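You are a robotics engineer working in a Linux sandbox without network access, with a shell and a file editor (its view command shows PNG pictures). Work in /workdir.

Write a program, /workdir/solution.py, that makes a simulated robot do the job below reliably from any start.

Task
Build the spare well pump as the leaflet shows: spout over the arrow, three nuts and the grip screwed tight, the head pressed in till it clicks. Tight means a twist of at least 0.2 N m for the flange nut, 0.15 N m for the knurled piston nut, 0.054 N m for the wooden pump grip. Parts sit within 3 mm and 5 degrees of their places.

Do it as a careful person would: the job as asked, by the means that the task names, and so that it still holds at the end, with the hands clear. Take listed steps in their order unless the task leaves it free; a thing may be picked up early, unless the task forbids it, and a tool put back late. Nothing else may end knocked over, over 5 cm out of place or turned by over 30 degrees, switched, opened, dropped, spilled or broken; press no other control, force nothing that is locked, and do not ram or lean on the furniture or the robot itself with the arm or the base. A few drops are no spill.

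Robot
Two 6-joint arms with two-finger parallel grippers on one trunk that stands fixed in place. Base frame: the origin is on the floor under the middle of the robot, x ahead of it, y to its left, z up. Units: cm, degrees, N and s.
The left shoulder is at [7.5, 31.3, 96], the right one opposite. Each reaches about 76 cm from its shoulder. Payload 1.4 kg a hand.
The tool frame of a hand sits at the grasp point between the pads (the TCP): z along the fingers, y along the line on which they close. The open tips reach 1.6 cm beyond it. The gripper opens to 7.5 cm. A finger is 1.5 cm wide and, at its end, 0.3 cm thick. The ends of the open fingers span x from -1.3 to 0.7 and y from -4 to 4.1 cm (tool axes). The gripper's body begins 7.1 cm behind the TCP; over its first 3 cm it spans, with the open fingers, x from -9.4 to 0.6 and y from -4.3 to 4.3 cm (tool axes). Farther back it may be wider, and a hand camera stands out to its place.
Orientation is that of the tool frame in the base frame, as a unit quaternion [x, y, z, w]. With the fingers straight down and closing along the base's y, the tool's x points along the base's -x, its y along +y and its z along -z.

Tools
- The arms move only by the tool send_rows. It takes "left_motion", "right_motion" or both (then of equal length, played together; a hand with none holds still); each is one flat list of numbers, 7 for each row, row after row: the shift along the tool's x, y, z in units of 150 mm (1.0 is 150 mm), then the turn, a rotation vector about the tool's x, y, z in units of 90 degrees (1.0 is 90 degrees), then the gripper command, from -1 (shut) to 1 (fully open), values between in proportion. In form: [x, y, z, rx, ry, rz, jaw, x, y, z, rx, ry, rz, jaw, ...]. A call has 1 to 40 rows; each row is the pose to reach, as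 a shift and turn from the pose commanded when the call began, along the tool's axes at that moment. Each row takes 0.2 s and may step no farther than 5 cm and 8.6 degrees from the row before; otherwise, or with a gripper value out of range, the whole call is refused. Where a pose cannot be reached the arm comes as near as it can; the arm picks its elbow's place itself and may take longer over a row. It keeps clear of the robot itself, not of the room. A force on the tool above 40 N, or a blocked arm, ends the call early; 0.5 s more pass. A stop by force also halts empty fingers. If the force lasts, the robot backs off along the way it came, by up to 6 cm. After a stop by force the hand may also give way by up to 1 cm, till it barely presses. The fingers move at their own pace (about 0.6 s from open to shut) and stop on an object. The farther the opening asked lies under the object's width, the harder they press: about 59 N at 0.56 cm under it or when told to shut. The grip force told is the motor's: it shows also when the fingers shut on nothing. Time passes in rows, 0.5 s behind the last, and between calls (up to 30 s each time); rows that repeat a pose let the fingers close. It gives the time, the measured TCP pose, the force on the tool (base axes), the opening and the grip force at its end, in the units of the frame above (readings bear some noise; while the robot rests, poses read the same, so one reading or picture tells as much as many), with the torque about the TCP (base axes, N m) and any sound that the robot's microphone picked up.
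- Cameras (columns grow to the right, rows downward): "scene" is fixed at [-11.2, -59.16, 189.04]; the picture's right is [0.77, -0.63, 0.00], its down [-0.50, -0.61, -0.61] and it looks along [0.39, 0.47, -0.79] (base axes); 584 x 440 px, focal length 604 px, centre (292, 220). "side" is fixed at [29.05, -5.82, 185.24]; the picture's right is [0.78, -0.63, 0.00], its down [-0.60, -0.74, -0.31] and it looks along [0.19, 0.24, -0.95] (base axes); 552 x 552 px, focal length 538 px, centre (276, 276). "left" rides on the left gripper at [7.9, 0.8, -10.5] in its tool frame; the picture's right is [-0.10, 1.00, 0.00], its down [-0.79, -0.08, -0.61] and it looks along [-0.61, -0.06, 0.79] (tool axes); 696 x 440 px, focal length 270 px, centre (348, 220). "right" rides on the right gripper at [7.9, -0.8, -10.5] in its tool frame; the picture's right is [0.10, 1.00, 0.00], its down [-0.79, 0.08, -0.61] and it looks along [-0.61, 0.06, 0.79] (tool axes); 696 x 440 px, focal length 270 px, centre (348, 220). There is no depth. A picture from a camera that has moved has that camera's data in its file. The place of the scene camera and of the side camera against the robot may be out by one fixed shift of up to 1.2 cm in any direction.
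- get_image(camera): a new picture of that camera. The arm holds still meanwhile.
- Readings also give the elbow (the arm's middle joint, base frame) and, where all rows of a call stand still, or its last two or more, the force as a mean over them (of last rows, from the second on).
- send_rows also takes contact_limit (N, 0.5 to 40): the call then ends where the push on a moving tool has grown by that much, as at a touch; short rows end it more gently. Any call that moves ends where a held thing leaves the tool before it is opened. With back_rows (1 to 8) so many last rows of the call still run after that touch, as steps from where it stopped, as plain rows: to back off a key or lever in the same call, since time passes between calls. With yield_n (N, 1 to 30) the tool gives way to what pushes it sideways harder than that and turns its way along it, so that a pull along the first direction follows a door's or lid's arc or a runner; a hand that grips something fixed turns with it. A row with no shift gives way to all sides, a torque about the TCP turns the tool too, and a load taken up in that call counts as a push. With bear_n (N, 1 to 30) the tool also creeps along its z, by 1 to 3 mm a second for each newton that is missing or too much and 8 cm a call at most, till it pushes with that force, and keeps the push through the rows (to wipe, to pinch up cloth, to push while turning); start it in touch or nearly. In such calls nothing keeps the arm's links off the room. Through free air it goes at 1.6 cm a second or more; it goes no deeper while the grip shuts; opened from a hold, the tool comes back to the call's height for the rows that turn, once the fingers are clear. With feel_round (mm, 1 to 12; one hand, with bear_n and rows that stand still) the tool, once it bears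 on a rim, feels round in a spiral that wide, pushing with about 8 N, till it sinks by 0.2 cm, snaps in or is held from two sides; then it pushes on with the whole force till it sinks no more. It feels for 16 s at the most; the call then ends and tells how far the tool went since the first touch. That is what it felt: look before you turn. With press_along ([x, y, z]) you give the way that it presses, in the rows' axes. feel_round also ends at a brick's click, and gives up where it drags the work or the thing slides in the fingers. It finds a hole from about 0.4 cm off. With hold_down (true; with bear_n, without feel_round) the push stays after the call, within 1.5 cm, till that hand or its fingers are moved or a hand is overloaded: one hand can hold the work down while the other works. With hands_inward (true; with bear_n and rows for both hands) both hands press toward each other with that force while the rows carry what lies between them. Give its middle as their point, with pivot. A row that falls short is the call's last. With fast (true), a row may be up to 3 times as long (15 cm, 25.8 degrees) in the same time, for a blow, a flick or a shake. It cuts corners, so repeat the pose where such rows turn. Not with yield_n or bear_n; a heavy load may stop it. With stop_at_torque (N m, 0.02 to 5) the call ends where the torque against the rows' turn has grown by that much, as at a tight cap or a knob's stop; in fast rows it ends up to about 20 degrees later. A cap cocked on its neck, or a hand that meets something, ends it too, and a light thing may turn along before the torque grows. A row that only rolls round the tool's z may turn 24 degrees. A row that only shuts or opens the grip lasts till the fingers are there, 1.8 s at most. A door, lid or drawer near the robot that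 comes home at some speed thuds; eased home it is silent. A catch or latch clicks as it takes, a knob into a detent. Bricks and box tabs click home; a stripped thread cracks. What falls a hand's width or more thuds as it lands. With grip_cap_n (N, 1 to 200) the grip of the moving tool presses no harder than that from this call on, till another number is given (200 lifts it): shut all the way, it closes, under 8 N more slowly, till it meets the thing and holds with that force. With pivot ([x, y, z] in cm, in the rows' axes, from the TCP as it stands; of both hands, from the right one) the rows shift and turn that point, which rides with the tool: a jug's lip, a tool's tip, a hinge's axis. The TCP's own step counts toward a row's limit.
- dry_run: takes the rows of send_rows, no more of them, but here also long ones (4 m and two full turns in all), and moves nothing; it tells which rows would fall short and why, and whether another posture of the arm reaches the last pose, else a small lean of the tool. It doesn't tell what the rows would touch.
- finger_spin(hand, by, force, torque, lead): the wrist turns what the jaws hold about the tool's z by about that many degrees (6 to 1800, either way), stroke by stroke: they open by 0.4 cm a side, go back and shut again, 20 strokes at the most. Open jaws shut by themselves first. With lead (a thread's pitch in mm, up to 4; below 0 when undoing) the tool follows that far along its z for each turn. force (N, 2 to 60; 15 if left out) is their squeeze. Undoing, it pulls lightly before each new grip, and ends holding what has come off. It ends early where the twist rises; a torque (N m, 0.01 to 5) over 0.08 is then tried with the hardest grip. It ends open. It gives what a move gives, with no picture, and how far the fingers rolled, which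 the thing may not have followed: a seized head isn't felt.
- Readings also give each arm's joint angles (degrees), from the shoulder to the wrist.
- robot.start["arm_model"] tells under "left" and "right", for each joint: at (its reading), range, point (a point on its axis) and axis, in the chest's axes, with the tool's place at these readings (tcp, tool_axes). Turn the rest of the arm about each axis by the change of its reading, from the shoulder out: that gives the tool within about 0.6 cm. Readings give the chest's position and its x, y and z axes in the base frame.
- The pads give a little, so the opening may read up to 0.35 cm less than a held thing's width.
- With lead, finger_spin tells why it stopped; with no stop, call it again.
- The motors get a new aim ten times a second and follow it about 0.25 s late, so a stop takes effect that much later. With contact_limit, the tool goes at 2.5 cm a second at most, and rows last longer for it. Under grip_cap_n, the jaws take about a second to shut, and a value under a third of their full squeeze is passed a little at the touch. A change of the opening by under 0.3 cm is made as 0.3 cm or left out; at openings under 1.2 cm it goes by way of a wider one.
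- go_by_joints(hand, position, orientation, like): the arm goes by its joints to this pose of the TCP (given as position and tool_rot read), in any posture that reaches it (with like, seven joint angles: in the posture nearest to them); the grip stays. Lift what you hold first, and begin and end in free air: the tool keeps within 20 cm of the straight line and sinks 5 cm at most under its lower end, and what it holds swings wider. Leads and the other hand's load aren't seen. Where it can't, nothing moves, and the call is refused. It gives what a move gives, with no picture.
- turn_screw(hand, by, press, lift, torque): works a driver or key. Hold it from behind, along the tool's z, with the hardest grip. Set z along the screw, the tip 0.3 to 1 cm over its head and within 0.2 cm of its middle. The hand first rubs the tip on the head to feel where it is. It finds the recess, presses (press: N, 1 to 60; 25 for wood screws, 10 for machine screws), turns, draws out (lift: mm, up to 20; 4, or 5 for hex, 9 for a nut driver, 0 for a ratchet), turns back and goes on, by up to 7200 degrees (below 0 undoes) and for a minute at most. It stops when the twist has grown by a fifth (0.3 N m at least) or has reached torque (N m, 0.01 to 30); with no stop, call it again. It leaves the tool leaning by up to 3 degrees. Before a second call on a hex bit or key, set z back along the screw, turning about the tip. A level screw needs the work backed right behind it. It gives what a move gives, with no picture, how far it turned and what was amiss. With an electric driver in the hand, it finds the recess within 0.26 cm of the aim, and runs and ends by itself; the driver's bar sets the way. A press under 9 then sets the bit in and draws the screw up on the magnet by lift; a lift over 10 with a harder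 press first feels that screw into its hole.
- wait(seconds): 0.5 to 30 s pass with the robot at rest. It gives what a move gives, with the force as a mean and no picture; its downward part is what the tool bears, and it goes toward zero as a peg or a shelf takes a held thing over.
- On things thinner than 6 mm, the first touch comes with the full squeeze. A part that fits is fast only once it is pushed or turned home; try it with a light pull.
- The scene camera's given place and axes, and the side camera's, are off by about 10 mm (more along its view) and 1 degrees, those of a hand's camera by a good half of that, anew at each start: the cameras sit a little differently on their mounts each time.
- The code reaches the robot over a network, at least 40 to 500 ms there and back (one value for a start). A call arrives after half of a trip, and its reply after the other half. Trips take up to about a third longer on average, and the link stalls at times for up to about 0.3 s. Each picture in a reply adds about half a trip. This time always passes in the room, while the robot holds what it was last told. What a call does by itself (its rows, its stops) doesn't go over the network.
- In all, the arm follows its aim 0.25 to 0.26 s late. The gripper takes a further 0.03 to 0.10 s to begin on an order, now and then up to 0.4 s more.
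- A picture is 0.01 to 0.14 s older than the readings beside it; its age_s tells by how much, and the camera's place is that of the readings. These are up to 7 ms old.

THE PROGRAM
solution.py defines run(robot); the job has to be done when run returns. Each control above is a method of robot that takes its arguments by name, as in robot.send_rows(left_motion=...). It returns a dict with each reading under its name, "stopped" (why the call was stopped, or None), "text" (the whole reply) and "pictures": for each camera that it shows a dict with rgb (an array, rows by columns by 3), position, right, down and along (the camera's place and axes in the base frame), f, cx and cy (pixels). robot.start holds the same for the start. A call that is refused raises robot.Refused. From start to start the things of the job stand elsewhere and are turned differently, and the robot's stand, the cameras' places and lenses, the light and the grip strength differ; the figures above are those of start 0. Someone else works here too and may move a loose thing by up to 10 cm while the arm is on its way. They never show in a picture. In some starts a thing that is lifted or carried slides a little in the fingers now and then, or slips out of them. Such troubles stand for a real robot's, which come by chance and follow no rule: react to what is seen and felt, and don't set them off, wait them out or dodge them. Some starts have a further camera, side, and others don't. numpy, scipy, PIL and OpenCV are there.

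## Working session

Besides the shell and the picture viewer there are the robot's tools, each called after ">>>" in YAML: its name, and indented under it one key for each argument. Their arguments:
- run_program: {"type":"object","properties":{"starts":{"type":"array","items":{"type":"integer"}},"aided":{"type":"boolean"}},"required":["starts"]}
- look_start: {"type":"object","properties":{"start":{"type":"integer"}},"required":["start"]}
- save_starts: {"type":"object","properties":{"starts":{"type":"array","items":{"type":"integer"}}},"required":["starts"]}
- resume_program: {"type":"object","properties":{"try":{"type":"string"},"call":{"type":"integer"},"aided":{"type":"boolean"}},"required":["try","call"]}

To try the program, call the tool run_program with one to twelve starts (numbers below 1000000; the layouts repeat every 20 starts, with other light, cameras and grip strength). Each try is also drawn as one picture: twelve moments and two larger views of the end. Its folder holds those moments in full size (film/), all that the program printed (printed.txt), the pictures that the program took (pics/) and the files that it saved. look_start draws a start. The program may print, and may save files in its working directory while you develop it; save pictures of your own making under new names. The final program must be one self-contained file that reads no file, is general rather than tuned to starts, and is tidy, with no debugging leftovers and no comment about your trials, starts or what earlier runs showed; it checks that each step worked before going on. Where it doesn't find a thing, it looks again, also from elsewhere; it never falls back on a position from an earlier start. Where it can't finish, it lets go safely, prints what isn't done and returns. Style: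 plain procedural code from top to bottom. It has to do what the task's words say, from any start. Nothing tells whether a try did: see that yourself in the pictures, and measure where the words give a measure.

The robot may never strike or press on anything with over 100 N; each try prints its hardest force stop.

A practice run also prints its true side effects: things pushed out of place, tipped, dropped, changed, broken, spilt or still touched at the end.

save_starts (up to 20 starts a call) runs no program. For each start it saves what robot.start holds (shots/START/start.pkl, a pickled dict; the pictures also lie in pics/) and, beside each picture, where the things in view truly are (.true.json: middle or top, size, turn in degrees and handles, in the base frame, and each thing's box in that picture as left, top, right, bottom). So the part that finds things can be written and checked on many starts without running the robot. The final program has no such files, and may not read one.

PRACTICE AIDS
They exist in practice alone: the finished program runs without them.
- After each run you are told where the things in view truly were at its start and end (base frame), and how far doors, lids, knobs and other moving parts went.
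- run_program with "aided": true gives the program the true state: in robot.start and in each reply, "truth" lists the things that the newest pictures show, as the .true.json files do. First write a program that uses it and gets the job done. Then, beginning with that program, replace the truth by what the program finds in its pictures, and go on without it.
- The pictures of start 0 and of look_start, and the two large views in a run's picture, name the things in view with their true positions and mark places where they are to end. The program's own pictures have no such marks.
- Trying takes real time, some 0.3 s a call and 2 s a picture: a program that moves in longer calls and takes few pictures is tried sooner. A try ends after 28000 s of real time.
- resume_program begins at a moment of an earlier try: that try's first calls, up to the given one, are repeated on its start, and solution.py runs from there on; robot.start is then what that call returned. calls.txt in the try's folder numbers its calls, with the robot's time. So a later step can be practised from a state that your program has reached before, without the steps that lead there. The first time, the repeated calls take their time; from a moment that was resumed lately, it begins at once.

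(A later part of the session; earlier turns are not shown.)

View /workdir/runs/063_start214/film.png

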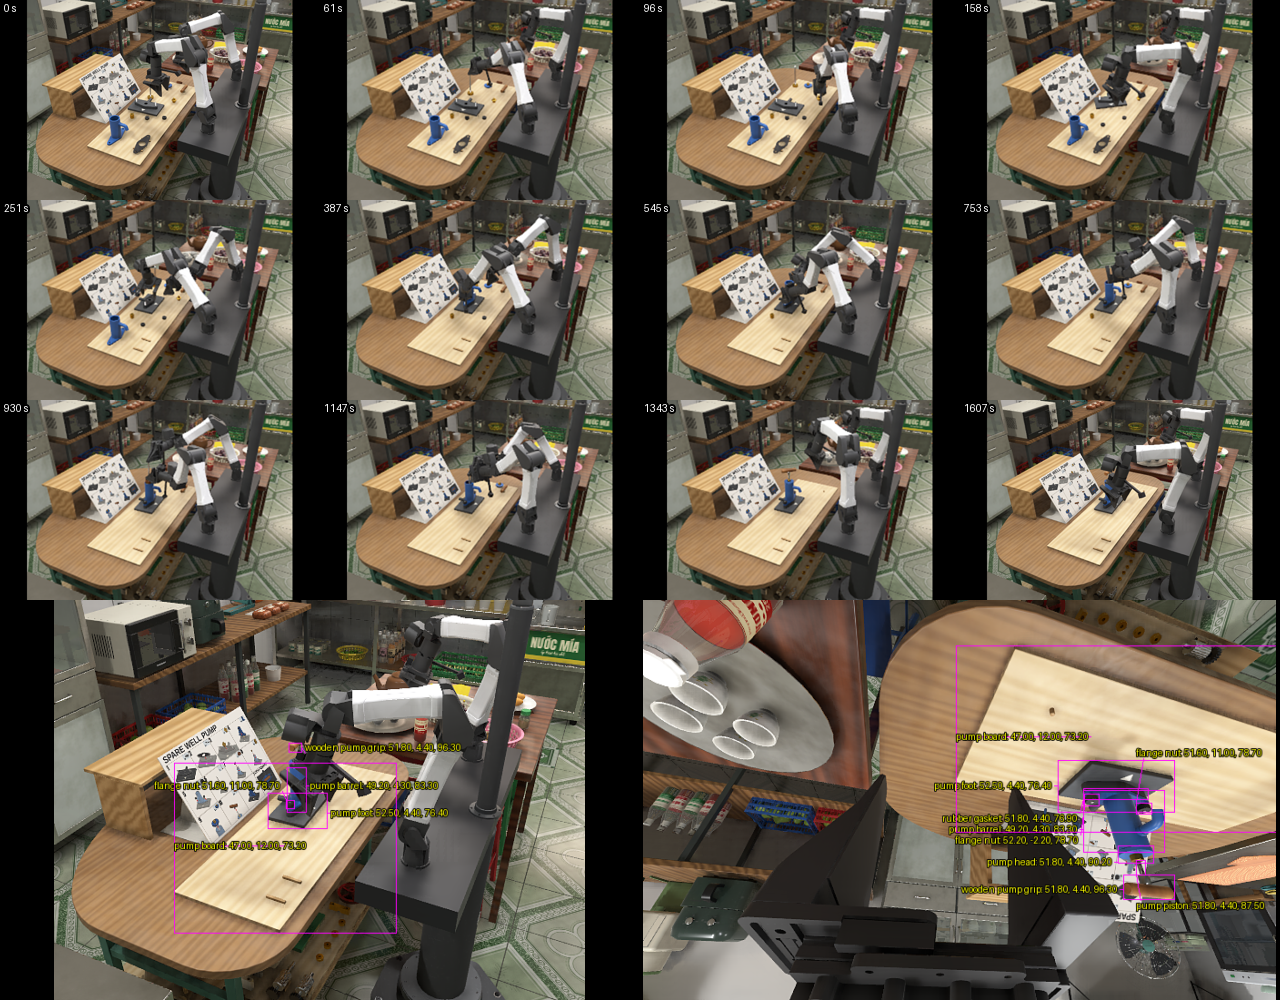

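```bash
cd /workdir; ls; ls runs 2>/dev/null | tail; cat lg2.sh; wc -l src/*
```

```text
__pycache__
dev
lg.sh
lg2.sh
mk.sh
pics
runs
shots
solution.py
src
start0
v
061_start6
061_start9
062_start122
062_start133
062_start135
062_start136
063_start204
063_start207
063_start214
063_start219
#!/bin/bash
# lg2.sh run from to
awk -v a=$2 -v b=$3 '/^#/{n=substr($1,2)+0} n>=a&&n<=b' runs/$1/log.txt | grep -v "^    [a-z]* (\|^>> watch\|^>> park" | sed 's/  */ /g' | sed -E 's/ lag\[[^]]*\] \[[^]]*\]//; s/ dT\[[^]]*\]//; s/ (boar|gask|nut1|nut2|popp|foot|barr|seal|knur):[^ ]*//g; s/\{.grip_cap_n.: 200\}//' | cut -c1-${W:-170}
   192 src/a_geometry.py
    77 src/b_shapes.py
    66 src/c_arm.py
   131 src/d_estimate.py
   279 src/e_vision.py
   255 src/f_find.py
   109 src/g_plan.py
   174 src/h_move.py
   590 src/i_handle.py
   138 src/j_screw.py
   138 src/k_foot.py
   266 src/l_steps.py
   222 src/m_run.py
  2637 total
```

```bash
cd /workdir; cat src/m_run.py; cat src/l_steps.py
```

```text
# ---------------------------------------------------------------- the survey

# Two sets of places to look from, for the left hand: point, heading, pitch and opening.
LOOKOUTS = ((((30, 10, 106), 0, 18, 0.0), ((34, 15, 100), 35, 10, OPEN), ((38, 28, 100), 0, 15, 0.0),
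             ((36, 22, 101), -65, 18, OPEN)),
            (((36, 44, 99), -25, 20, OPEN), ((44, 30, 98), -35, 25, 0.0), ((30, 20, 98), -10, 0, OPEN),
             ((38, 8, 102), -15, 25, 0.0)))


def arrow_shows(T, views):
    """How much lighter than the plate the place of the white arrow is, if the foot is at the pose T."""
    arrow, plate = (apply(T, level([(3.8, -y), (3.8, y), (4.3, -y / 2), (4.3, y / 2)], 1.45)) for y in (0.4, 4))
    score = 0
    for view in views:
        seen = in_picture(view, arrow) & ~hidden(view.T[:3, 3], arrow, view.hands + [(SHAPES['foot'], T)])
        light, dark = (view.tone[sample(view.tone, project(view, points)[0])].min(1) for points in (arrow, plate))
        score += (light[seen] - np.median(dark) - 0.12).sum()
    return score


def face_foot(views, earlier):
    """Turns the foot's model, which fits either way round, as it was earlier or else as its arrow shows."""
    ways = where('foot'), where('foot') @ turn(Z, 180)
    lay('foot', max(ways, key=lambda T: arrow_shows(T, views) if earlier is None else T[:3, 0] @ earlier[:3, 0]))


def fit_alone(name, view):
    """How a part fits one picture, and in which pose."""
    change, _, report = fit(view, [name])
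    return report.get(name, SimpleNamespace(size=0, met=0)), locate(name, change)[0]


def turned_over(name, T):
    return T @ turn(Y, 180, SHAPES[name].solids[0].middle)


def top_shows(name, view):
    """How much better a picture shows the knurled nut's seam or the seal's light rim in its place than turned over."""
    cuts = np.linspace((1.22, 1.04), (1.22, 1.29), 6) if name == 'knurl' else ((1.5, 1.37), (1.87, 1.37))
    T, eye, scores = fit_alone(name, view)[1], view.T[:3, 3], []
    for way in (T, turned_over(name, T)):
        rings = apply(way, [circle(*cut) for cut in cuts])
        bodies = view.hands + obstacles([name]) + [(SHAPES[name], T), (SHAPES['board'], where('board'))]
        tones = cv2.remap(view.tone, project(view, rings)[0].astype(np.float32), None, cv2.INTER_LINEAR) + 0.005
        if name == 'knurl':
            votes = norm(np.diff(tones, axis=0)).sum(0) - 0.08
        else:
            votes = (np.log(tones[1] / tones[0]).mean(1).clip(0, 0.16) - 0.08) * 2 * (unit(eye - rings[1]) @ way[:3, 2])
        scores.append(votes[in_picture(view, rings[-1]) & ~hidden(eye, rings[-1], bodies)].sum())
    return scores[0] - scores[1]


def how_it_lies(name, views):
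    """The pose, near the present one, in which a part's outline and edges fit the views best."""
    masks, tried, best = masks_for([name], views), [], (0, where(name))
    found = scan(name, views, masks, apply(where(name), MARKS[name][1]))
    found.append((match(SHAPES[name], where(name), np.zeros((1, 3)), zip(views, masks), 0.08)[0], where(name)))
    for score, T in sorted(found, key=lambda entry: -entry[0]):
        alike = [other for other in tried if abs(other[2, 2] - T[2, 2]) < 0.05]
        if score > 0.25 and len(alike) < 5 and all(np.abs(T - other)[:3, 2:].max() > 0.25 for other in alike):
            tried.append(T)
            lay(name, T)
            fits = digest_again(views, partial(fit_alone, name))
            score = 0.5 * score + sum(v.met * v.size for v, _ in fits) / (50 + sum(v.size for v, _ in fits))
            if score > best[0]:
                best = score, max(fits, key=lambda entry: entry[0].met * entry[0].size)[1]
    return best[1]


def examine(name):
    """Looks closely from two sides at a part that has fallen or was let go at a slant, to tell how it lies."""
    middle, views, across = apply(where(name), MARKS[name][1]), [], None
    hand = 'left' if middle[1] > 0 else 'right'
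    world.doubtful.discard(name)
    world.covered.add(name)
    make_room(hand)
    for _ in range(2):
        watch(hand, middle, across)
        views.append(look(hand))
        across = unit((middle - views[0].T[:3, 3]) * (1, 1, 0))
    world.covered.discard(name)
    lay(name, how_it_lies(name, views))
    if name in ('knurl', 'seal') and sum(digest_again(views, partial(top_shows, name))) + 0.6 * where(name)[2, 2] < 0:
        lay(name, turned_over(name, where(name)))
    for view, report in zip(views, digest_again(views)):
        view.report = report
    expect(name, *views)


def look_round():
    views = []
    park_both()
    for hand, s in SIDE.items():
        for (x, y, z), heading, pitch, gap in LOOKOUTS[world.surveys % 2]:
            T = aim((x, y * s, z), heading * s, pitch)
            if find_way(hand, T, OPEN):
                travel(hand, T, gap)
                views.append(picture(hand))
        park(hand)
    world.surveys += 1
    return views


def is_lost(name, reports):
    if name not in world.frames:
        return True
    verdicts = [report[name] for report in reports if name in report and not report[name].vague]
    missed = sum(v.size for v in verdicts if poor(v)) > sum(v.size for v in verdicts if not poor(v))
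    return (any if world.frames[name].parent is None else all)((missed, world.misses[name] >= MISSES))


def get_bearings(views):
    """Finds the board and, by it and by the fingers, how the arms and the cameras truly stand."""
    find_board(views)
    for hand in HANDS:
        find_lens(hand, [view for view in views if view.hand == hand])
    for view in views:
        paint(view)
    misfits = sum(agreement(report) < 0.8 for report in digest_again(views))
    if misfits > len(views) / 3 or max(norm(world.errors[hand][18:]) for hand in HANDS) > 4:
        start_filter(world.reply)
        raise Trouble('the board does not fit the pictures')


def survey(views):
    """Finds the board and every part that isn't where it was last seen."""
    if 'board' not in world.frames:
        get_bearings(views)
    things_may_slide(2)
    reports, earlier = digest_again(views), where('foot') if 'foot' in world.frames else None
    for view in views:
        paint(view)
    for group in (LARGE_PARTS, LARGE_PARTS, SMALL_PARTS, SMALL_PARTS):
        lost = [name for name in group if is_lost(name, reports)]
        lost = [name for name in lost if 'foot' not in lost or name not in carried('foot')]
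        known, found = set(world.frames), search(lost, views)
        world.doubtful |= {name for name in found if name not in ('foot', 'barrel', 'piston')
                           and (name in known or where(name)[2, 2] < 0.5)}
        if 'foot' in found:
            digest_again(views)
            face_foot(views, earlier)
        elif 'foot' in lost:
            raise Trouble('the foot is not to be seen')
        for name in group:
            world.misses[name] = MISSES if name in lost and name not in found and not on_seat(name, 1.5) else 0
            if name in found:
                world.covered.discard(name)
                world.done = [step for step in world.done if step.part != name or name == 'foot' and on_seat('barrel')]
            elif on_seat(name, 1.5) and (world.frames[name].parent is None or name in lost):
                seat(name, SEATS[name].rest, (0.1, 0.1, 0.2, 1, 1, 5))
        reports = digest_again(views) if lost else reports
    for name in ('gasket', 'grip'):
        if name in world.frames:
            world.racks.setdefault(name, where(name))


# ---------------------------------------------------------------- the job

def free_hands():
    """Opens empty hands, and leaves what the others hold on its seat or on the board."""
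    for hand in HANDS:
        if hand not in world.grasp and where(hand)[2, 3] < 97 and world.jaw[hand] < OPEN:
            set_jaws(hand, max(world.gap[hand] + 1.4, world.jaw[hand]), 2, grip_cap_n=200)
            withdraw(hand)
    for hand, grasp in list(world.grasp.items()):
        if grasp.part == 'piston' and (carried('piston') or on_seat('piston')):
            return_piston()
        elif on_seat(grasp.part):
            let_go(hand, SEATS[grasp.part].base)
        else:
            set_down(hand)


def begin(robot):
    world.robot, world.reply = robot, robot.start
    start_filter(robot.start)
    world.sent, world.jaw = dict(world.read), dict.fromkeys(HANDS, OPEN)
    world.trim = {hand: np.eye(4) for hand in HANDS}
    world.grasp, world.misses, world.failures, world.done = {}, Counter(), Counter(), []
    world.racks, world.track, world.seen, world.doubtful = {}, [], {}, set()
    world.surveys, world.clicked = 0, False


def work():
    """Goes through the steps; after a trouble it frees the hands, looks round and takes the step up again."""
    unsure = not world.surveys
    while len(world.done) < len(STEPS):
        step = next(step for step in STEPS if step not in world.done)
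        needed = PARTS if step is STEPS[0] else ('foot', step.part)
        try:
            if unsure or any(world.misses[name] >= MISSES for name in needed):
                free_hands()
                survey(look_round())
                for name in needed:
                    if world.misses[name] >= MISSES:
                        raise Trouble(f'the {name} is not to be seen')
                for name in sorted(world.doubtful):
                    examine(name)
                unsure = False
            else:
                step.action()
                world.done.append(step)
        except (Trouble, world.robot.Refused) as trouble:
            print(f'While trying to {step.label}: {trouble}.')
            world.failures[step.label] += 1
            unsure = True
            if world.failures[step.label] > 7:
                return


def run(robot):
    begin(robot)
    work()
    for closing in (free_hands, park_both):
        try:
            closing()
        except (Trouble, robot.Refused) as trouble:
            print(f'While clearing the hands: {trouble}.')
    left = [step.label for step in STEPS if step not in world.done]
    print('Not done: ' + '; '.join(left) + '.' if left else 'The pump is built.')


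# ---------------------------------------------------------------- the steps of the leaflet

NECK_PITCHES = (92, 85)


def sits_right(name):
    return on_seat(name) and depth_of(name) > SEATS[name].home - 0.25 and between(where(name)[:3, 2], Z) < 5


def lay_in(name):
    """Lowers the gasket, the poppet or the barrel onto the foot."""
    if sits_right(name):
        park_both()
        watch('left', entry(name))
        expect(name, look('left'))
    else:
        hand, heading = bring_in(name)
        go(hand, held_at(name, heading, 0.5 * (name == 'gasket') - SEATS[name].home), step=0.4)
        let_go(hand, 'foot')
        if name == 'gasket':
            seat(name, SEATS[name].home, (0.1, 0.1, 0.1, 0.5, 0.5, 1))
        else:
            loosen(name, (0.1, 0.1, 0.3, 1, 1, 1))
        expect(name, *look_both(hand))
    if not sits_right(name):
        raise Trouble(f'the {name} does not sit right')
    world.covered |= {'gasket': {'gasket'}, 'barrel': {'poppet'}}.get(name, set())


def put_on_nut(name):
    if where('nut1')[1, 3] < where('nut2')[1, 3] and not on_seat('nut1') and not on_seat('nut2'):
        left, right = where('nut2'), where('nut1')
        lay('nut1', left)
        lay('nut2', right)
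    if not on_seat(name):
        hand, _ = bring_in(name)
        let_go(hand, 'foot')
        find_on_seat(name, [picture(hand) for hand in HANDS])


def tighten_nuts():
    jobs = {hand: find_strokes(hand, name, (60, 65, 55, 50, 45)) for hand, name in zip(HANDS, ('nut1', 'nut2'))}
    for group in [jobs] if not world.failures['tighten the flange nuts'] else [{hand: jobs[hand]} for hand in HANDS]:
        run_down(group)
        for hand, job in group.items():
            tighten(hand, job, 0.28)


def lower_piston(hand, heading):
    go(hand, held_at('piston', heading, 0.2 - SEATS['piston'].home), step=0.6)
    slacken(hand)
    look_both(hand)
    if depth_of('piston') < SEATS['piston'].home - 1:
        raise Trouble('the piston does not go down the barrel')
    let_go(hand, 'barrel')
    seat('piston', SEATS['piston'].home, (0.15, 0.15, 0.03, 0.5, 0.5, 0.1))
    world.covered |= set(carried('piston'))
    expect('piston', *look_both(hand))


def insert_piston():
    lower_piston(*bring_in('piston'))


def thread_on(name):
    """Lets the seal or the knurled nut down the rod as far as the barrel's mouth, and lets it slide on from there."""
    if not on_seat(name) or depth_of(name) < 8:
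        hand, heading = bring_in(name)
        go(hand, upright(inverse(world.frames[name].T), entry('piston') + 0.3 * Z, heading), step=0.4)
        look_at_seat(hand, name)
        if not on_seat(name):
            raise Trouble(f'the {name} is not on the rod')
        if depth_of(name) > 5:
            go(hand, upright(inverse(world.frames[name].T), entry('piston') - 0.3 * Z, heading), step=0.2)
        else:
            go(hand, where(hand), step=0.4)
        let_go(hand, 'piston')
        piston_may_lean()
        if depth_of(name) < 6 and all(shows(name, view) for view in look_both(hand)):
            raise Trouble(f'the {name} does not slide down the rod')
    seat(name, SEATS[name].rest, (0.05, 0.05, 0.1, 1, 1, 0.1))
    world.covered.add(name)
    world.misses[name] = 0
    look_both('left')


def raise_piston(hand, height):
    heading = heading_of(where(hand))
    go(hand, held_at('piston', heading, height), step=0.8)
    settle(hand, shift(z=height + depth_of('piston')) @ where(hand), [world.grasp[hand].pads], 0.25, 1.0)
    slacken(hand)
    if height < 0:
        centre('piston')


def tighten_knurl():
    """Runs the nut down while a hand holds the rod, and tightens it while a hand holds the piston's disc."""
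    take_from('right', 'piston', 70, 85)
    raise_piston('right', -0.9)
    watch('left', apply(where('piston'), (0, 0, 3)))
    look_both('right')
    world.covered -= {'seal', 'knurl'}
    view = picture('left')
    find_on_seat('knurl', [view])
    expect('seal', view)
    run_down({'left': find_strokes('left', 'knurl', (90, 80))})
    withdraw('left')
    raise_piston('right', 2.6)
    look_both('right')
    take_from('left', 'disc', -65, 90)
    job = find_strokes('right', 'knurl', (80, 90, 70))
    begin_strokes('right', job)
    tighten('right', job, 0.2)
    return_piston()


def return_piston():
    """Lets the piston that a hand holds back down the barrel."""
    hand = world.frames['piston'].parent
    if world.grasp[hand] is GRASPS['disc']:
        hand = OTHER[hand]
        take_from(hand, 'piston', -60 * SIDE[hand], 85)
    heading = heading_of(where(hand))
    watch(OTHER[hand], entry('piston'))
    if not on_seat('piston'):
        enter(hand, 'piston', heading)
    lower_piston(hand, heading)


def press_head():
    hand, heading = bring_in('head')

    def over_mouth(height):
        return upright(inverse(world.frames['head'].T), entry('piston') + height * Z, heading)

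    if depth_of('head') < 5.5:
        go(hand, over_mouth(0.5), step=0.4)
        watch(OTHER[hand], entry('piston'))
        for _ in range(2):
            look_at_seat(hand, 'head')
            settle(hand, over_mouth(0.3), holes('head'), 0.06)
        world.clicked = False
        go(hand, over_mouth(-0.5), step=0.15)
    for force in (12, 19, 25, 29, 33):
        if not world.clicked:
            push(hand, [(over_mouth(-0.5), entry('piston'), -force * Z)])
    push(hand, [(over_mouth(-0.5), entry('piston'), 0 * Z)])
    let_go(hand, 'barrel')
    loosen('head', (0.1, 0.1, 0.3, 1, 1, 0))
    expect('head', *look_both(hand))
    if not world.clicked or depth_of('head') < SEATS['head'].home - 0.25 or between(where('head')[:3, 2], Z) > 4:
        raise Trouble('the head has not clicked home')


def twist_grip(hand, holder):
    """Bears down on the grip and turns it against the held rod; gives the twist that this takes."""
    T, point, felt = where(hand), where('grip')[:3, 3], []
    for force in (0, 14):
        if force:
            shut_on(holder, GRASPS['neck'], 200)
        for angle in (0, -12, -24):
            push(hand, [(turn(Z, angle, point) @ T, point, -force * Z)])
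        felt.append(twist_on(hand, 'grip'))
        set_jaws(holder, GRASPS['neck'].width + 1.4, 2)
        push(hand, [(turn(Z, angle, point) @ T, point, 0 * Z) for angle in (-24, 0)])
    return felt[1] - felt[0]


def view_pump():
    """Looks at the foot's plate, and at the grip from two sides."""
    things_may_slide(3)
    park_both()
    watch('right', apply(where('foot'), (6, 0, 1.5)), Y)
    expect('foot', look('right'))
    for hand in HANDS[::-1]:
        watch(hand, apply(where('grip'), GRASPS['grip'].point))
    expect('grip', *look_both('right'))


def turn_grip(angle, period, tolerance):
    """Turns the piston by its neck until the grip makes an angle with the studs, or that and whole periods."""
    slack = 0
    for _ in range(8):
        view_pump()
        skew = (angle + bearing(where('foot')[:3, 0]) - bearing(where('grip')[:3, 0]) + period / 2) % period - period / 2
        if abs(skew) < tolerance:
            return
        # The soft pads and wrist take up the first degrees of a turn.
        slack += 1.5 * (abs(skew) < 10)
        hand = 'left' if plan_strokes('left', 'neck', NECK_PITCHES) else 'right'
        job = find_strokes(hand, 'neck', NECK_PITCHES)
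        half = np.sign(skew) * min(abs(skew) + slack, job.first - job.last) / 2
        middle = (job.first + job.last) / 2
        job.first, job.last = middle - half, middle + half
        make_room(hand)
        begin_strokes(hand, job)
        shut_on(hand, GRASPS['neck'], 200)
        send({hand: sweep(hand, job, job.first, job.last, 0.0, 16)})
        set_jaws(hand, job.gap, 2)
        world.frames['grip'].T = world.frames['grip'].T @ turn(Z, 2 * half)
        loosen('grip', (0.1, 0.1, 0, 0, 0, 8))
        withdraw(hand)
    raise Trouble('the grip does not turn as it should')


def tighten_grip(hand, heading):
    """Holds the grip on the rod while the other hand turns the rod into it."""
    other = OTHER[hand]
    go(hand, held_at('grip', heading, -0.3 - max(depth_of('grip'), SEATS['grip'].rest)), step=0.15)
    look_at_seat(hand, 'grip')
    job = find_strokes(other, 'neck', NECK_PITCHES)
    job.first, job.last = job.last, job.first
    for degrees in [1900] + 6 * [750]:
        begin_strokes(other, job)
        for _ in range(degrees // (3 * (job.last - job.first))):
            three_strokes({other: job})
            things_may_slide(1)
            slacken(hand, 0.5)
            look(other)
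        go(other, stroke_pose(job, (job.first + job.last) / 2))
        twist = twist_grip(hand, other)
        withdraw(other)
        go(hand, held_at('grip', heading, -SEATS['grip'].home - 0.3), step=0.2)
        look_at_seat(hand, 'grip')
        if twist > 0.1 and depth_of('grip') > SEATS['grip'].home - 0.15:
            return
    raise Trouble('the grip does not get tight')


def screw_on_grip():
    if on_seat('grip') and abs(bearing(where('grip')[:3, 0]) % 90 - 45) > 15:
        turn_grip(45, 90, 10)
    hand, heading = bring_in('grip')
    by_socket = world.grasp[hand] is GRASPS['socket']
    try:
        if by_socket:
            go(hand, held_at('grip', heading, -SEATS['grip'].rest), step=0.15)
        else:
            tighten_grip(hand, heading)
    finally:
        # The grip may have caught its thread, so it is never carried off from here.
        if hand in world.grasp:
            let_go(hand, 'barrel')
    loosen('grip', (0.1, 0.1, 0.1, 1, 1, 4))
    expect('grip', *look_both(hand))
    if by_socket:
        screw_on_grip()


STEPS = [SimpleNamespace(label=label, part=part, action=action) for label, part, action in (
    ('bring the foot within reach', 'foot', place_foot),
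    ('lay the gasket on', 'gasket', partial(lay_in, 'gasket')),
    ('put the poppet in', 'poppet', partial(lay_in, 'poppet')),
    ('set the barrel on', 'barrel', partial(lay_in, 'barrel')),
    ('put the first flange nut on', 'nut1', partial(put_on_nut, 'nut1')),
    ('put the second flange nut on', 'nut2', partial(put_on_nut, 'nut2')),
    ('tighten the flange nuts', 'barrel', tighten_nuts),
    ('put the piston in', 'piston', insert_piston),
    ('put the seal on', 'seal', partial(thread_on, 'seal')),
    ('put the knurled nut on', 'knurl', partial(thread_on, 'knurl')),
    ('tighten the knurled nut', 'knurl', tighten_knurl),
    ('press the head in', 'head', press_head),
    ('screw the grip on', 'grip', screw_on_grip),
    ('turn the grip in line with the studs', 'grip', partial(turn_grip, 0, 180, 2)))]
```

```bash
cd /workdir; tail -30 runs/063_start214/log.txt | cut -c1-200; ls runs/063_start214 runs/063_start214/film; grep -n "While" runs/063_*/log.txt | cut -c1-200
```

```text
>> expect piston 63/0.99/1.00
#854 t1571 l n2 (50.18 5.27 92.85 h-42.6 p92.0 r0.4) lag[-0.05  0.16  0.16] [ 0.3 -0.3 -0.1] F[-2.2, 2.2, 1.5] T[-0.02, -0.06, 0.01] g2.18/0.0   
#855 t1572 l n1 (50.19 5.20 92.80 h-42.7 p92.0 r0.1) lag[-0.05  0.16  0.16] [ 0.2 -0.2 -0.2] F[-0.9, 1.2, 1.0] T[0.0, 0.0, 0.0] g2.18/0.0   
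#856 t1575 l n6 (50.59 5.46 92.67 h-66.7 p92.1 r0.4) lag[-0.04  0.09  0.02] [ 0.1 -0.4  0.2] F[-1.0, -0.4, 0.6] T[0.0, -0.02, 0.05] g2.18/0.1 {'fast': True}  
#857 t1576 l n3 (50.53 5.40 92.68 h-66.7 p92.0 r-0.2) lag[-0.1   0.03  0.03] [-0.1  0.2  0.2] F[-0.3, -0.3, 2.2] T[0.0, 0.12, 0.05] g0.73/55.1 {'grip_cap_n': 200}  
#858 t1581 l n17 (49.77 4.59 92.68 h-18.7 p92.3 r-0.4) lag[-0.23 -0.06  0.03] [-0.4 -0.1 -0.7] F[-1.0, 0.5, 1.2] T[-0.07, 0.02, -0.06] g0.73/55.4   
#859 t1582 l n2 (49.86 4.58 92.66 h-18.4 p92.0 r-0.4) lag[-0.13 -0.07  0.01] [-0.4  0.1 -0.4] F[-0.1, 0.2, 0.5] T[-0.01, -0.03, -0.02] g2.15/0.0   
#860 t1584 l n3 (46.16 5.77 92.39 h-18.3 p91.8 r-0.3) lag[ 0.1  -0.07 -0.14] [0.2 0.2 0.1] F[0.5, -1.8, -2.3] T[-0.01, -0.07, 0.04] g2.15/0.1   
>> park right
>> park left
#861 t1587 l n10 (26.89 38.10 100.77 h-10.1 p20.0 r0.1) lag[-0.09  0.11 -0.23] [ 0.1 -0.  -0.1] F[-1.0, -1.6, -1.8] T[-0.01, -0.03, 0.04] g2.15/0.0   
>> watch right
#862 t1590 r n10 (37.85 -8.12 82.82 h39.6 p49.9 r0.0) lag[-0.15  0.08  0.05] [-0.   0.1  0.1] F[-0.2, -0.2, 1.0] T[-0.03, 0.03, 0.02] g7.46/0.0   
#863 t1592 r n5 (40.67 3.98 80.51 h0.4 p50.0 r0.1) lag[-0.02 -0.04  0.15] [ 0.1 -0.1  0.4] F[-1.3, -2.8, 1.7] T[-0.01, 0.03, 0.06] g7.46/0.2   
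#864 look r dT[ 0.11 -0.03  0.01  0.01  0.19 -0.05] barr:719/97 foot:1104/83 nut1:84/76 nut2:82/88 righ:242/91 |
>> expect foot 1104/0.83/0.86
>> watch right
#865 t1596 r n7 (44.77 0.47 105.44 h29.7 p50.2 r0.2) lag[ 0.21 -0.    0.05] [ 0.3  0.  -0.2] F[1.0, 1.6, 1.0] T[0.0, 0.04, -0.04] g7.46/0.0   
>> watch left
#866 t1599 l n8 (41.45 15.19 111.10 h-50.0 p49.8 r0.2) lag[-0.3  -0.03 -0.01] [ 0.2 -0.   0. ] F[2.5, 0.5, 2.2] T[0.09, 0.05, 0.02] g7.49/0.3   
#867 look l dT[-0.02 -0.01 -0.    0.02 -0.05 -0.01] boar:244/100 head:286/98 grip:197/85 left:74/88 |
#868 look r dT[-0.    0.02 -0.01 -0.06 -0.   -0.05] boar:348/100 head:367/98 grip:363/88 righ:274/100 |
>> expect grip 197/0.85/0.71 363/0.88/0.14
    grip depth 1.39 (0.07 0.06 21.11 tilt0.4@-138 yaw-0.6)
== s13 call 868 t 1599 real 2366
>> free_hands 
>> park left
#869 t1603 l n8 (26.97 37.80 101.21 h-9.9 p20.0 r-0.0) lag[-0.   -0.2   0.21] [-0.  -0.1  0. ] F[2.2, 0.0, 0.9] T[-0.03, -0.05, -0.02] g7.49/0.1   
>> park right
#870 t1606 r n11 (26.80 -38.20 100.91 h10.2 p20.3 r0.0) lag[-0.2  -0.2  -0.08] [ 0.1 -0.3  0.3] F[0.0, 0.0, 0.7] T[-0.02, 0.02, -0.02] g7.46/0.1   
runs/063_start214:
calls.txt
ck_s0.pkl
ck_s1.pkl
ck_s10.pkl
ck_s11.pkl
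ck_s12.pkl
ck_s13.pkl
ck_s2.pkl
ck_s3.pkl
ck_s4.pkl
ck_s5.pkl
ck_s6.pkl
ck_s7.pkl
ck_s8.pkl
ck_s9.pkl
ck_survey1.pkl
ck_survey2.pkl
ck_survey3.pkl
film
film.png
log.txt
o0023.jpg
o0025.jpg
o0027.jpg
o0032.jpg
o0034.jpg
o0040.jpg
o0042.jpg
o0044.jpg
o0048.jpg
o0050.jpg
o0055.jpg
o0058.jpg
o0060.jpg
o0065.jpg
o0068.jpg
o0073.jpg
o0077.jpg
o0079.jpg
o0091.jpg
o0093.jpg
o0103.jpg
o0105.jpg
o0115.jpg
o0117.jpg
o0122.jpg
o0128.jpg
o0129.jpg
o0133.jpg
o0134.jpg
o0136.jpg
o0137.jpg
o0141.jpg
o0142.jpg
o0146.jpg
o0148.jpg
o0153.jpg
o0157.jpg
o0158.jpg
o0166.jpg
o0167.jpg
o0169.jpg
o0170.jpg
o0174.jpg
o0175.jpg
o0180.jpg
o0182.jpg
o0187.jpg
o0192.jpg
o0193.jpg
o0202.jpg
o0203.jpg
o0208.jpg
o0209.jpg
o0211.jpg
o0212.jpg
o0216.jpg
o0217.jpg
o0221.jpg
o0223.jpg
o0228.jpg
o0232.jpg
o0233.jpg
o0242.jpg
o0243.jpg
o0252.jpg
o0253.jpg
o0259.jpg
o0260.jpg
o0262.jpg
o0263.jpg
o0270.jpg
o0272.jpg
o0277.jpg
o0281.jpg
o0282.jpg
o0287.jpg
o0288.jpg
o0290.jpg
o0291.jpg
o0298.jpg
o0303.jpg
o0307.jpg
o0308.jpg
o0310.jpg
o0311.jpg
o0313.jpg
o0314.jpg
o0316.jpg
o0317.jpg
o0319.jpg
o0320.jpg
o0322.jpg
o0323.jpg
o0325.jpg
o0326.jpg
o0328.jpg
o0329.jpg
o0331.jpg
o0332.jpg
o0334.jpg
o0335.jpg
o0337.jpg
o0338.jpg
o0348.jpg
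o0355.jpg
o0367.jpg
o0378.jpg
o0389.jpg
o0397.jpg
o0401.jpg
o0403.jpg
o0405.jpg
o0410.jpg
o0414.jpg
o0415.jpg
o0420.jpg
o0421.jpg
o0423.jpg
o0424.jpg
o0426.jpg
o0427.jpg
o0430.jpg
o0431.jpg
o0434.jpg
o0436.jpg
o0440.jpg
o0444.jpg
o0445.jpg
o0451.jpg
o0452.jpg
o0455.jpg
o0456.jpg
o0465.jpg
o0466.jpg
o0468.jpg
o0469.jpg
o0471.jpg
o0472.jpg
o0476.jpg
o0477.jpg
o0480.jpg
o0482.jpg
o0486.jpg
o0490.jpg
o0491.jpg
o0495.jpg
o0496.jpg
o0498.jpg
o0499.jpg
o0501.jpg
o0502.jpg
o0506.jpg
o0507.jpg
o0510.jpg
o0512.jpg
o0519.jpg
o0520.jpg
o0523.jpg
o0529.jpg
o0531.jpg
o0533.jpg
o0535.jpg
o0537.jpg
o0539.jpg
o0541.jpg
o0543.jpg
o0545.jpg
o0547.jpg
o0549.jpg
o0553.jpg
o0554.jpg
o0557.jpg
o0559.jpg
o0565.jpg
o0566.jpg
o0568.jpg
o0582.jpg
o0593.jpg
o0601.jpg
o0604.jpg
o0606.jpg
o0612.jpg
o0613.jpg
o0621.jpg
o0622.jpg
o0631.jpg
o0632.jpg
o0634.jpg
o0635.jpg
o0637.jpg
o0638.jpg
o0640.jpg
o0641.jpg
o0644.jpg
o0645.jpg
o0669.jpg
o0672.jpg
o0676.jpg
o0678.jpg
o0682.jpg
o0686.jpg
o0687.jpg
o0690.jpg
o0691.jpg
o0696.jpg
o0697.jpg
o0706.jpg
o0707.jpg
o0709.jpg
o0710.jpg
o0713.jpg
o0714.jpg
o0716.jpg
o0717.jpg
o0725.jpg
o0726.jpg
o0730.jpg
o0732.jpg
o0738.jpg
o0742.jpg
o0743.jpg
o0752.jpg
o0753.jpg
o0755.jpg
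o0756.jpg
o0758.jpg
o0759.jpg
o0785.jpg
o0787.jpg
o0793.jpg
o0794.jpg
o0796.jpg
o0800.jpg
o0802.jpg
o0804.jpg
o0806.jpg
o0808.jpg
o0810.jpg
o0812.jpg
o0814.jpg
o0816.jpg
o0818.jpg
o0833.jpg
o0834.jpg
o0837.jpg
o0838.jpg
o0844.jpg
o0849.jpg
o0850.jpg
o0853.jpg
o0864.jpg
o0867.jpg
o0868.jpg
pics
printed.txt
s0004.pkl
s0006.pkl
s0008.pkl
s0010.pkl
s0013.pkl
s0015.pkl
s0017.pkl
s0019.pkl
s0023.pkl
s0025.pkl
s0027.pkl
s0032.pkl
s0034.pkl
s0040.pkl
s0042.pkl
s0044.pkl
s0048.pkl
s0050.pkl
s0055.pkl
s0058.pkl
s0060.pkl
s0065.pkl
s0068.pkl
s0073.pkl
s0077.pkl
s0079.pkl
s0088.pkl
s0091.pkl
s0093.pkl
s0101.pkl
s0103.pkl
s0105.pkl
s0113.pkl
s0115.pkl
s0117.pkl
s0122.pkl
s0128.pkl
s0129.pkl
s0133.pkl
s0134.pkl
s0136.pkl
s0137.pkl
s0141.pkl
s0142.pkl
s0146.pkl
s0148.pkl
s0153.pkl
s0157.pkl
s0158.pkl
s0166.pkl
s0167.pkl
s0169.pkl
s0170.pkl
s0174.pkl
s0175.pkl
s0180.pkl
s0182.pkl
s0187.pkl
s0192.pkl
s0193.pkl
s0202.pkl
s0203.pkl
s0208.pkl
s0209.pkl
s0211.pkl
s0212.pkl
s0216.pkl
s0217.pkl
s0221.pkl
s0223.pkl
s0228.pkl
s0232.pkl
s0233.pkl
s0242.pkl
s0243.pkl
s0252.pkl
s0253.pkl
s0259.pkl
s0260.pkl
s0262.pkl
s0263.pkl
s0266.pkl
s0267.pkl
s0270.pkl
s0272.pkl
s0277.pkl
s0281.pkl
s0282.pkl
s0287.pkl
s0288.pkl
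s0290.pkl
s0291.pkl
s0294.pkl
s0295.pkl
s0298.pkl
s0303.pkl
s0307.pkl
s0308.pkl
s0310.pkl
s0311.pkl
s0313.pkl
s0314.pkl
s0316.pkl
s0317.pkl
s0319.pkl
s0320.pkl
s0322.pkl
s0323.pkl
s0325.pkl
s0326.pkl
s0328.pkl
s0329.pkl
s0331.pkl
s0332.pkl
s0334.pkl
s0335.pkl
s0337.pkl
s0338.pkl
s0348.pkl
s0355.pkl
s0367.pkl
s0378.pkl
s0389.pkl
s0397.pkl
s0401.pkl
s0403.pkl
s0405.pkl
s0410.pkl
s0414.pkl
s0415.pkl
s0420.pkl
s0421.pkl
s0423.pkl
s0424.pkl
s0426.pkl
s0427.pkl
s0430.pkl
s0431.pkl
s0434.pkl
s0436.pkl
s0440.pkl
s0444.pkl
s0445.pkl
s0451.pkl
s0452.pkl
s0455.pkl
s0456.pkl
s0465.pkl
s0466.pkl
s0468.pkl
s0469.pkl
s0471.pkl
s0472.pkl
s0476.pkl
s0477.pkl
s0480.pkl
s0482.pkl
s0486.pkl
s0490.pkl
s0491.pkl
s0495.pkl
s0496.pkl
s0498.pkl
s0499.pkl
s0501.pkl
s0502.pkl
s0506.pkl
s0507.pkl
s0510.pkl
s0512.pkl
s0519.pkl
s0520.pkl
s0521.pkl
s0523.pkl
s0529.pkl
s0531.pkl
s0533.pkl
s0535.pkl
s0537.pkl
s0539.pkl
s0541.pkl
s0543.pkl
s0545.pkl
s0547.pkl
s0549.pkl
s0553.pkl
s0554.pkl
s0557.pkl
s0559.pkl
s0565.pkl
s0566.pkl
s0568.pkl
s0582.pkl
s0593.pkl
s0601.pkl
s0604.pkl
s0606.pkl
s0612.pkl
s0613.pkl
s0621.pkl
s0622.pkl
s0631.pkl
s0632.pkl
s0634.pkl
s0635.pkl
s0637.pkl
s0638.pkl
s0640.pkl
s0641.pkl
s0644.pkl
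s0645.pkl
s0651.pkl
s0653.pkl
s0655.pkl
s0657.pkl
s0660.pkl
s0662.pkl
s0664.pkl
s0666.pkl
s0669.pkl
s0672.pkl
s0676.pkl
s0678.pkl
s0682.pkl
s0686.pkl
s0687.pkl
s0690.pkl
s0691.pkl
s0696.pkl
s0697.pkl
s0706.pkl
s0707.pkl
s0709.pkl
s0710.pkl
s0713.pkl
s0714.pkl
s0716.pkl
s0717.pkl
s0725.pkl
s0726.pkl
s0730.pkl
s0732.pkl
s0738.pkl
s0742.pkl
s0743.pkl
s0752.pkl
s0753.pkl
s0755.pkl
s0756.pkl
s0758.pkl
s0759.pkl
s0766.pkl
s0768.pkl
s0770.pkl
s0772.pkl
s0775.pkl
s0777.pkl
s0779.pkl
s0781.pkl
s0785.pkl
s0787.pkl
s0793.pkl
s0794.pkl
s0796.pkl
s0800.pkl
s0802.pkl
s0804.pkl
s0806.pkl
s0808.pkl
s0810.pkl
s0812.pkl
s0814.pkl
s0816.pkl
s0818.pkl
s0833.pkl
s0834.pkl
s0837.pkl
s0838.pkl
s0844.pkl
s0849.pkl
s0850.pkl
s0853.pkl
s0864.pkl
s0867.pkl
s0868.pkl
solution.py

runs/063_start214/film:
00_0s.png
01_61s.png
02_96s.png
03_158s.png
04_251s.png
05_387s.png
06_545s.png
07_753s.png
08_930s.png
09_1147s.png
10_1343s.png
11_1607s.png
```

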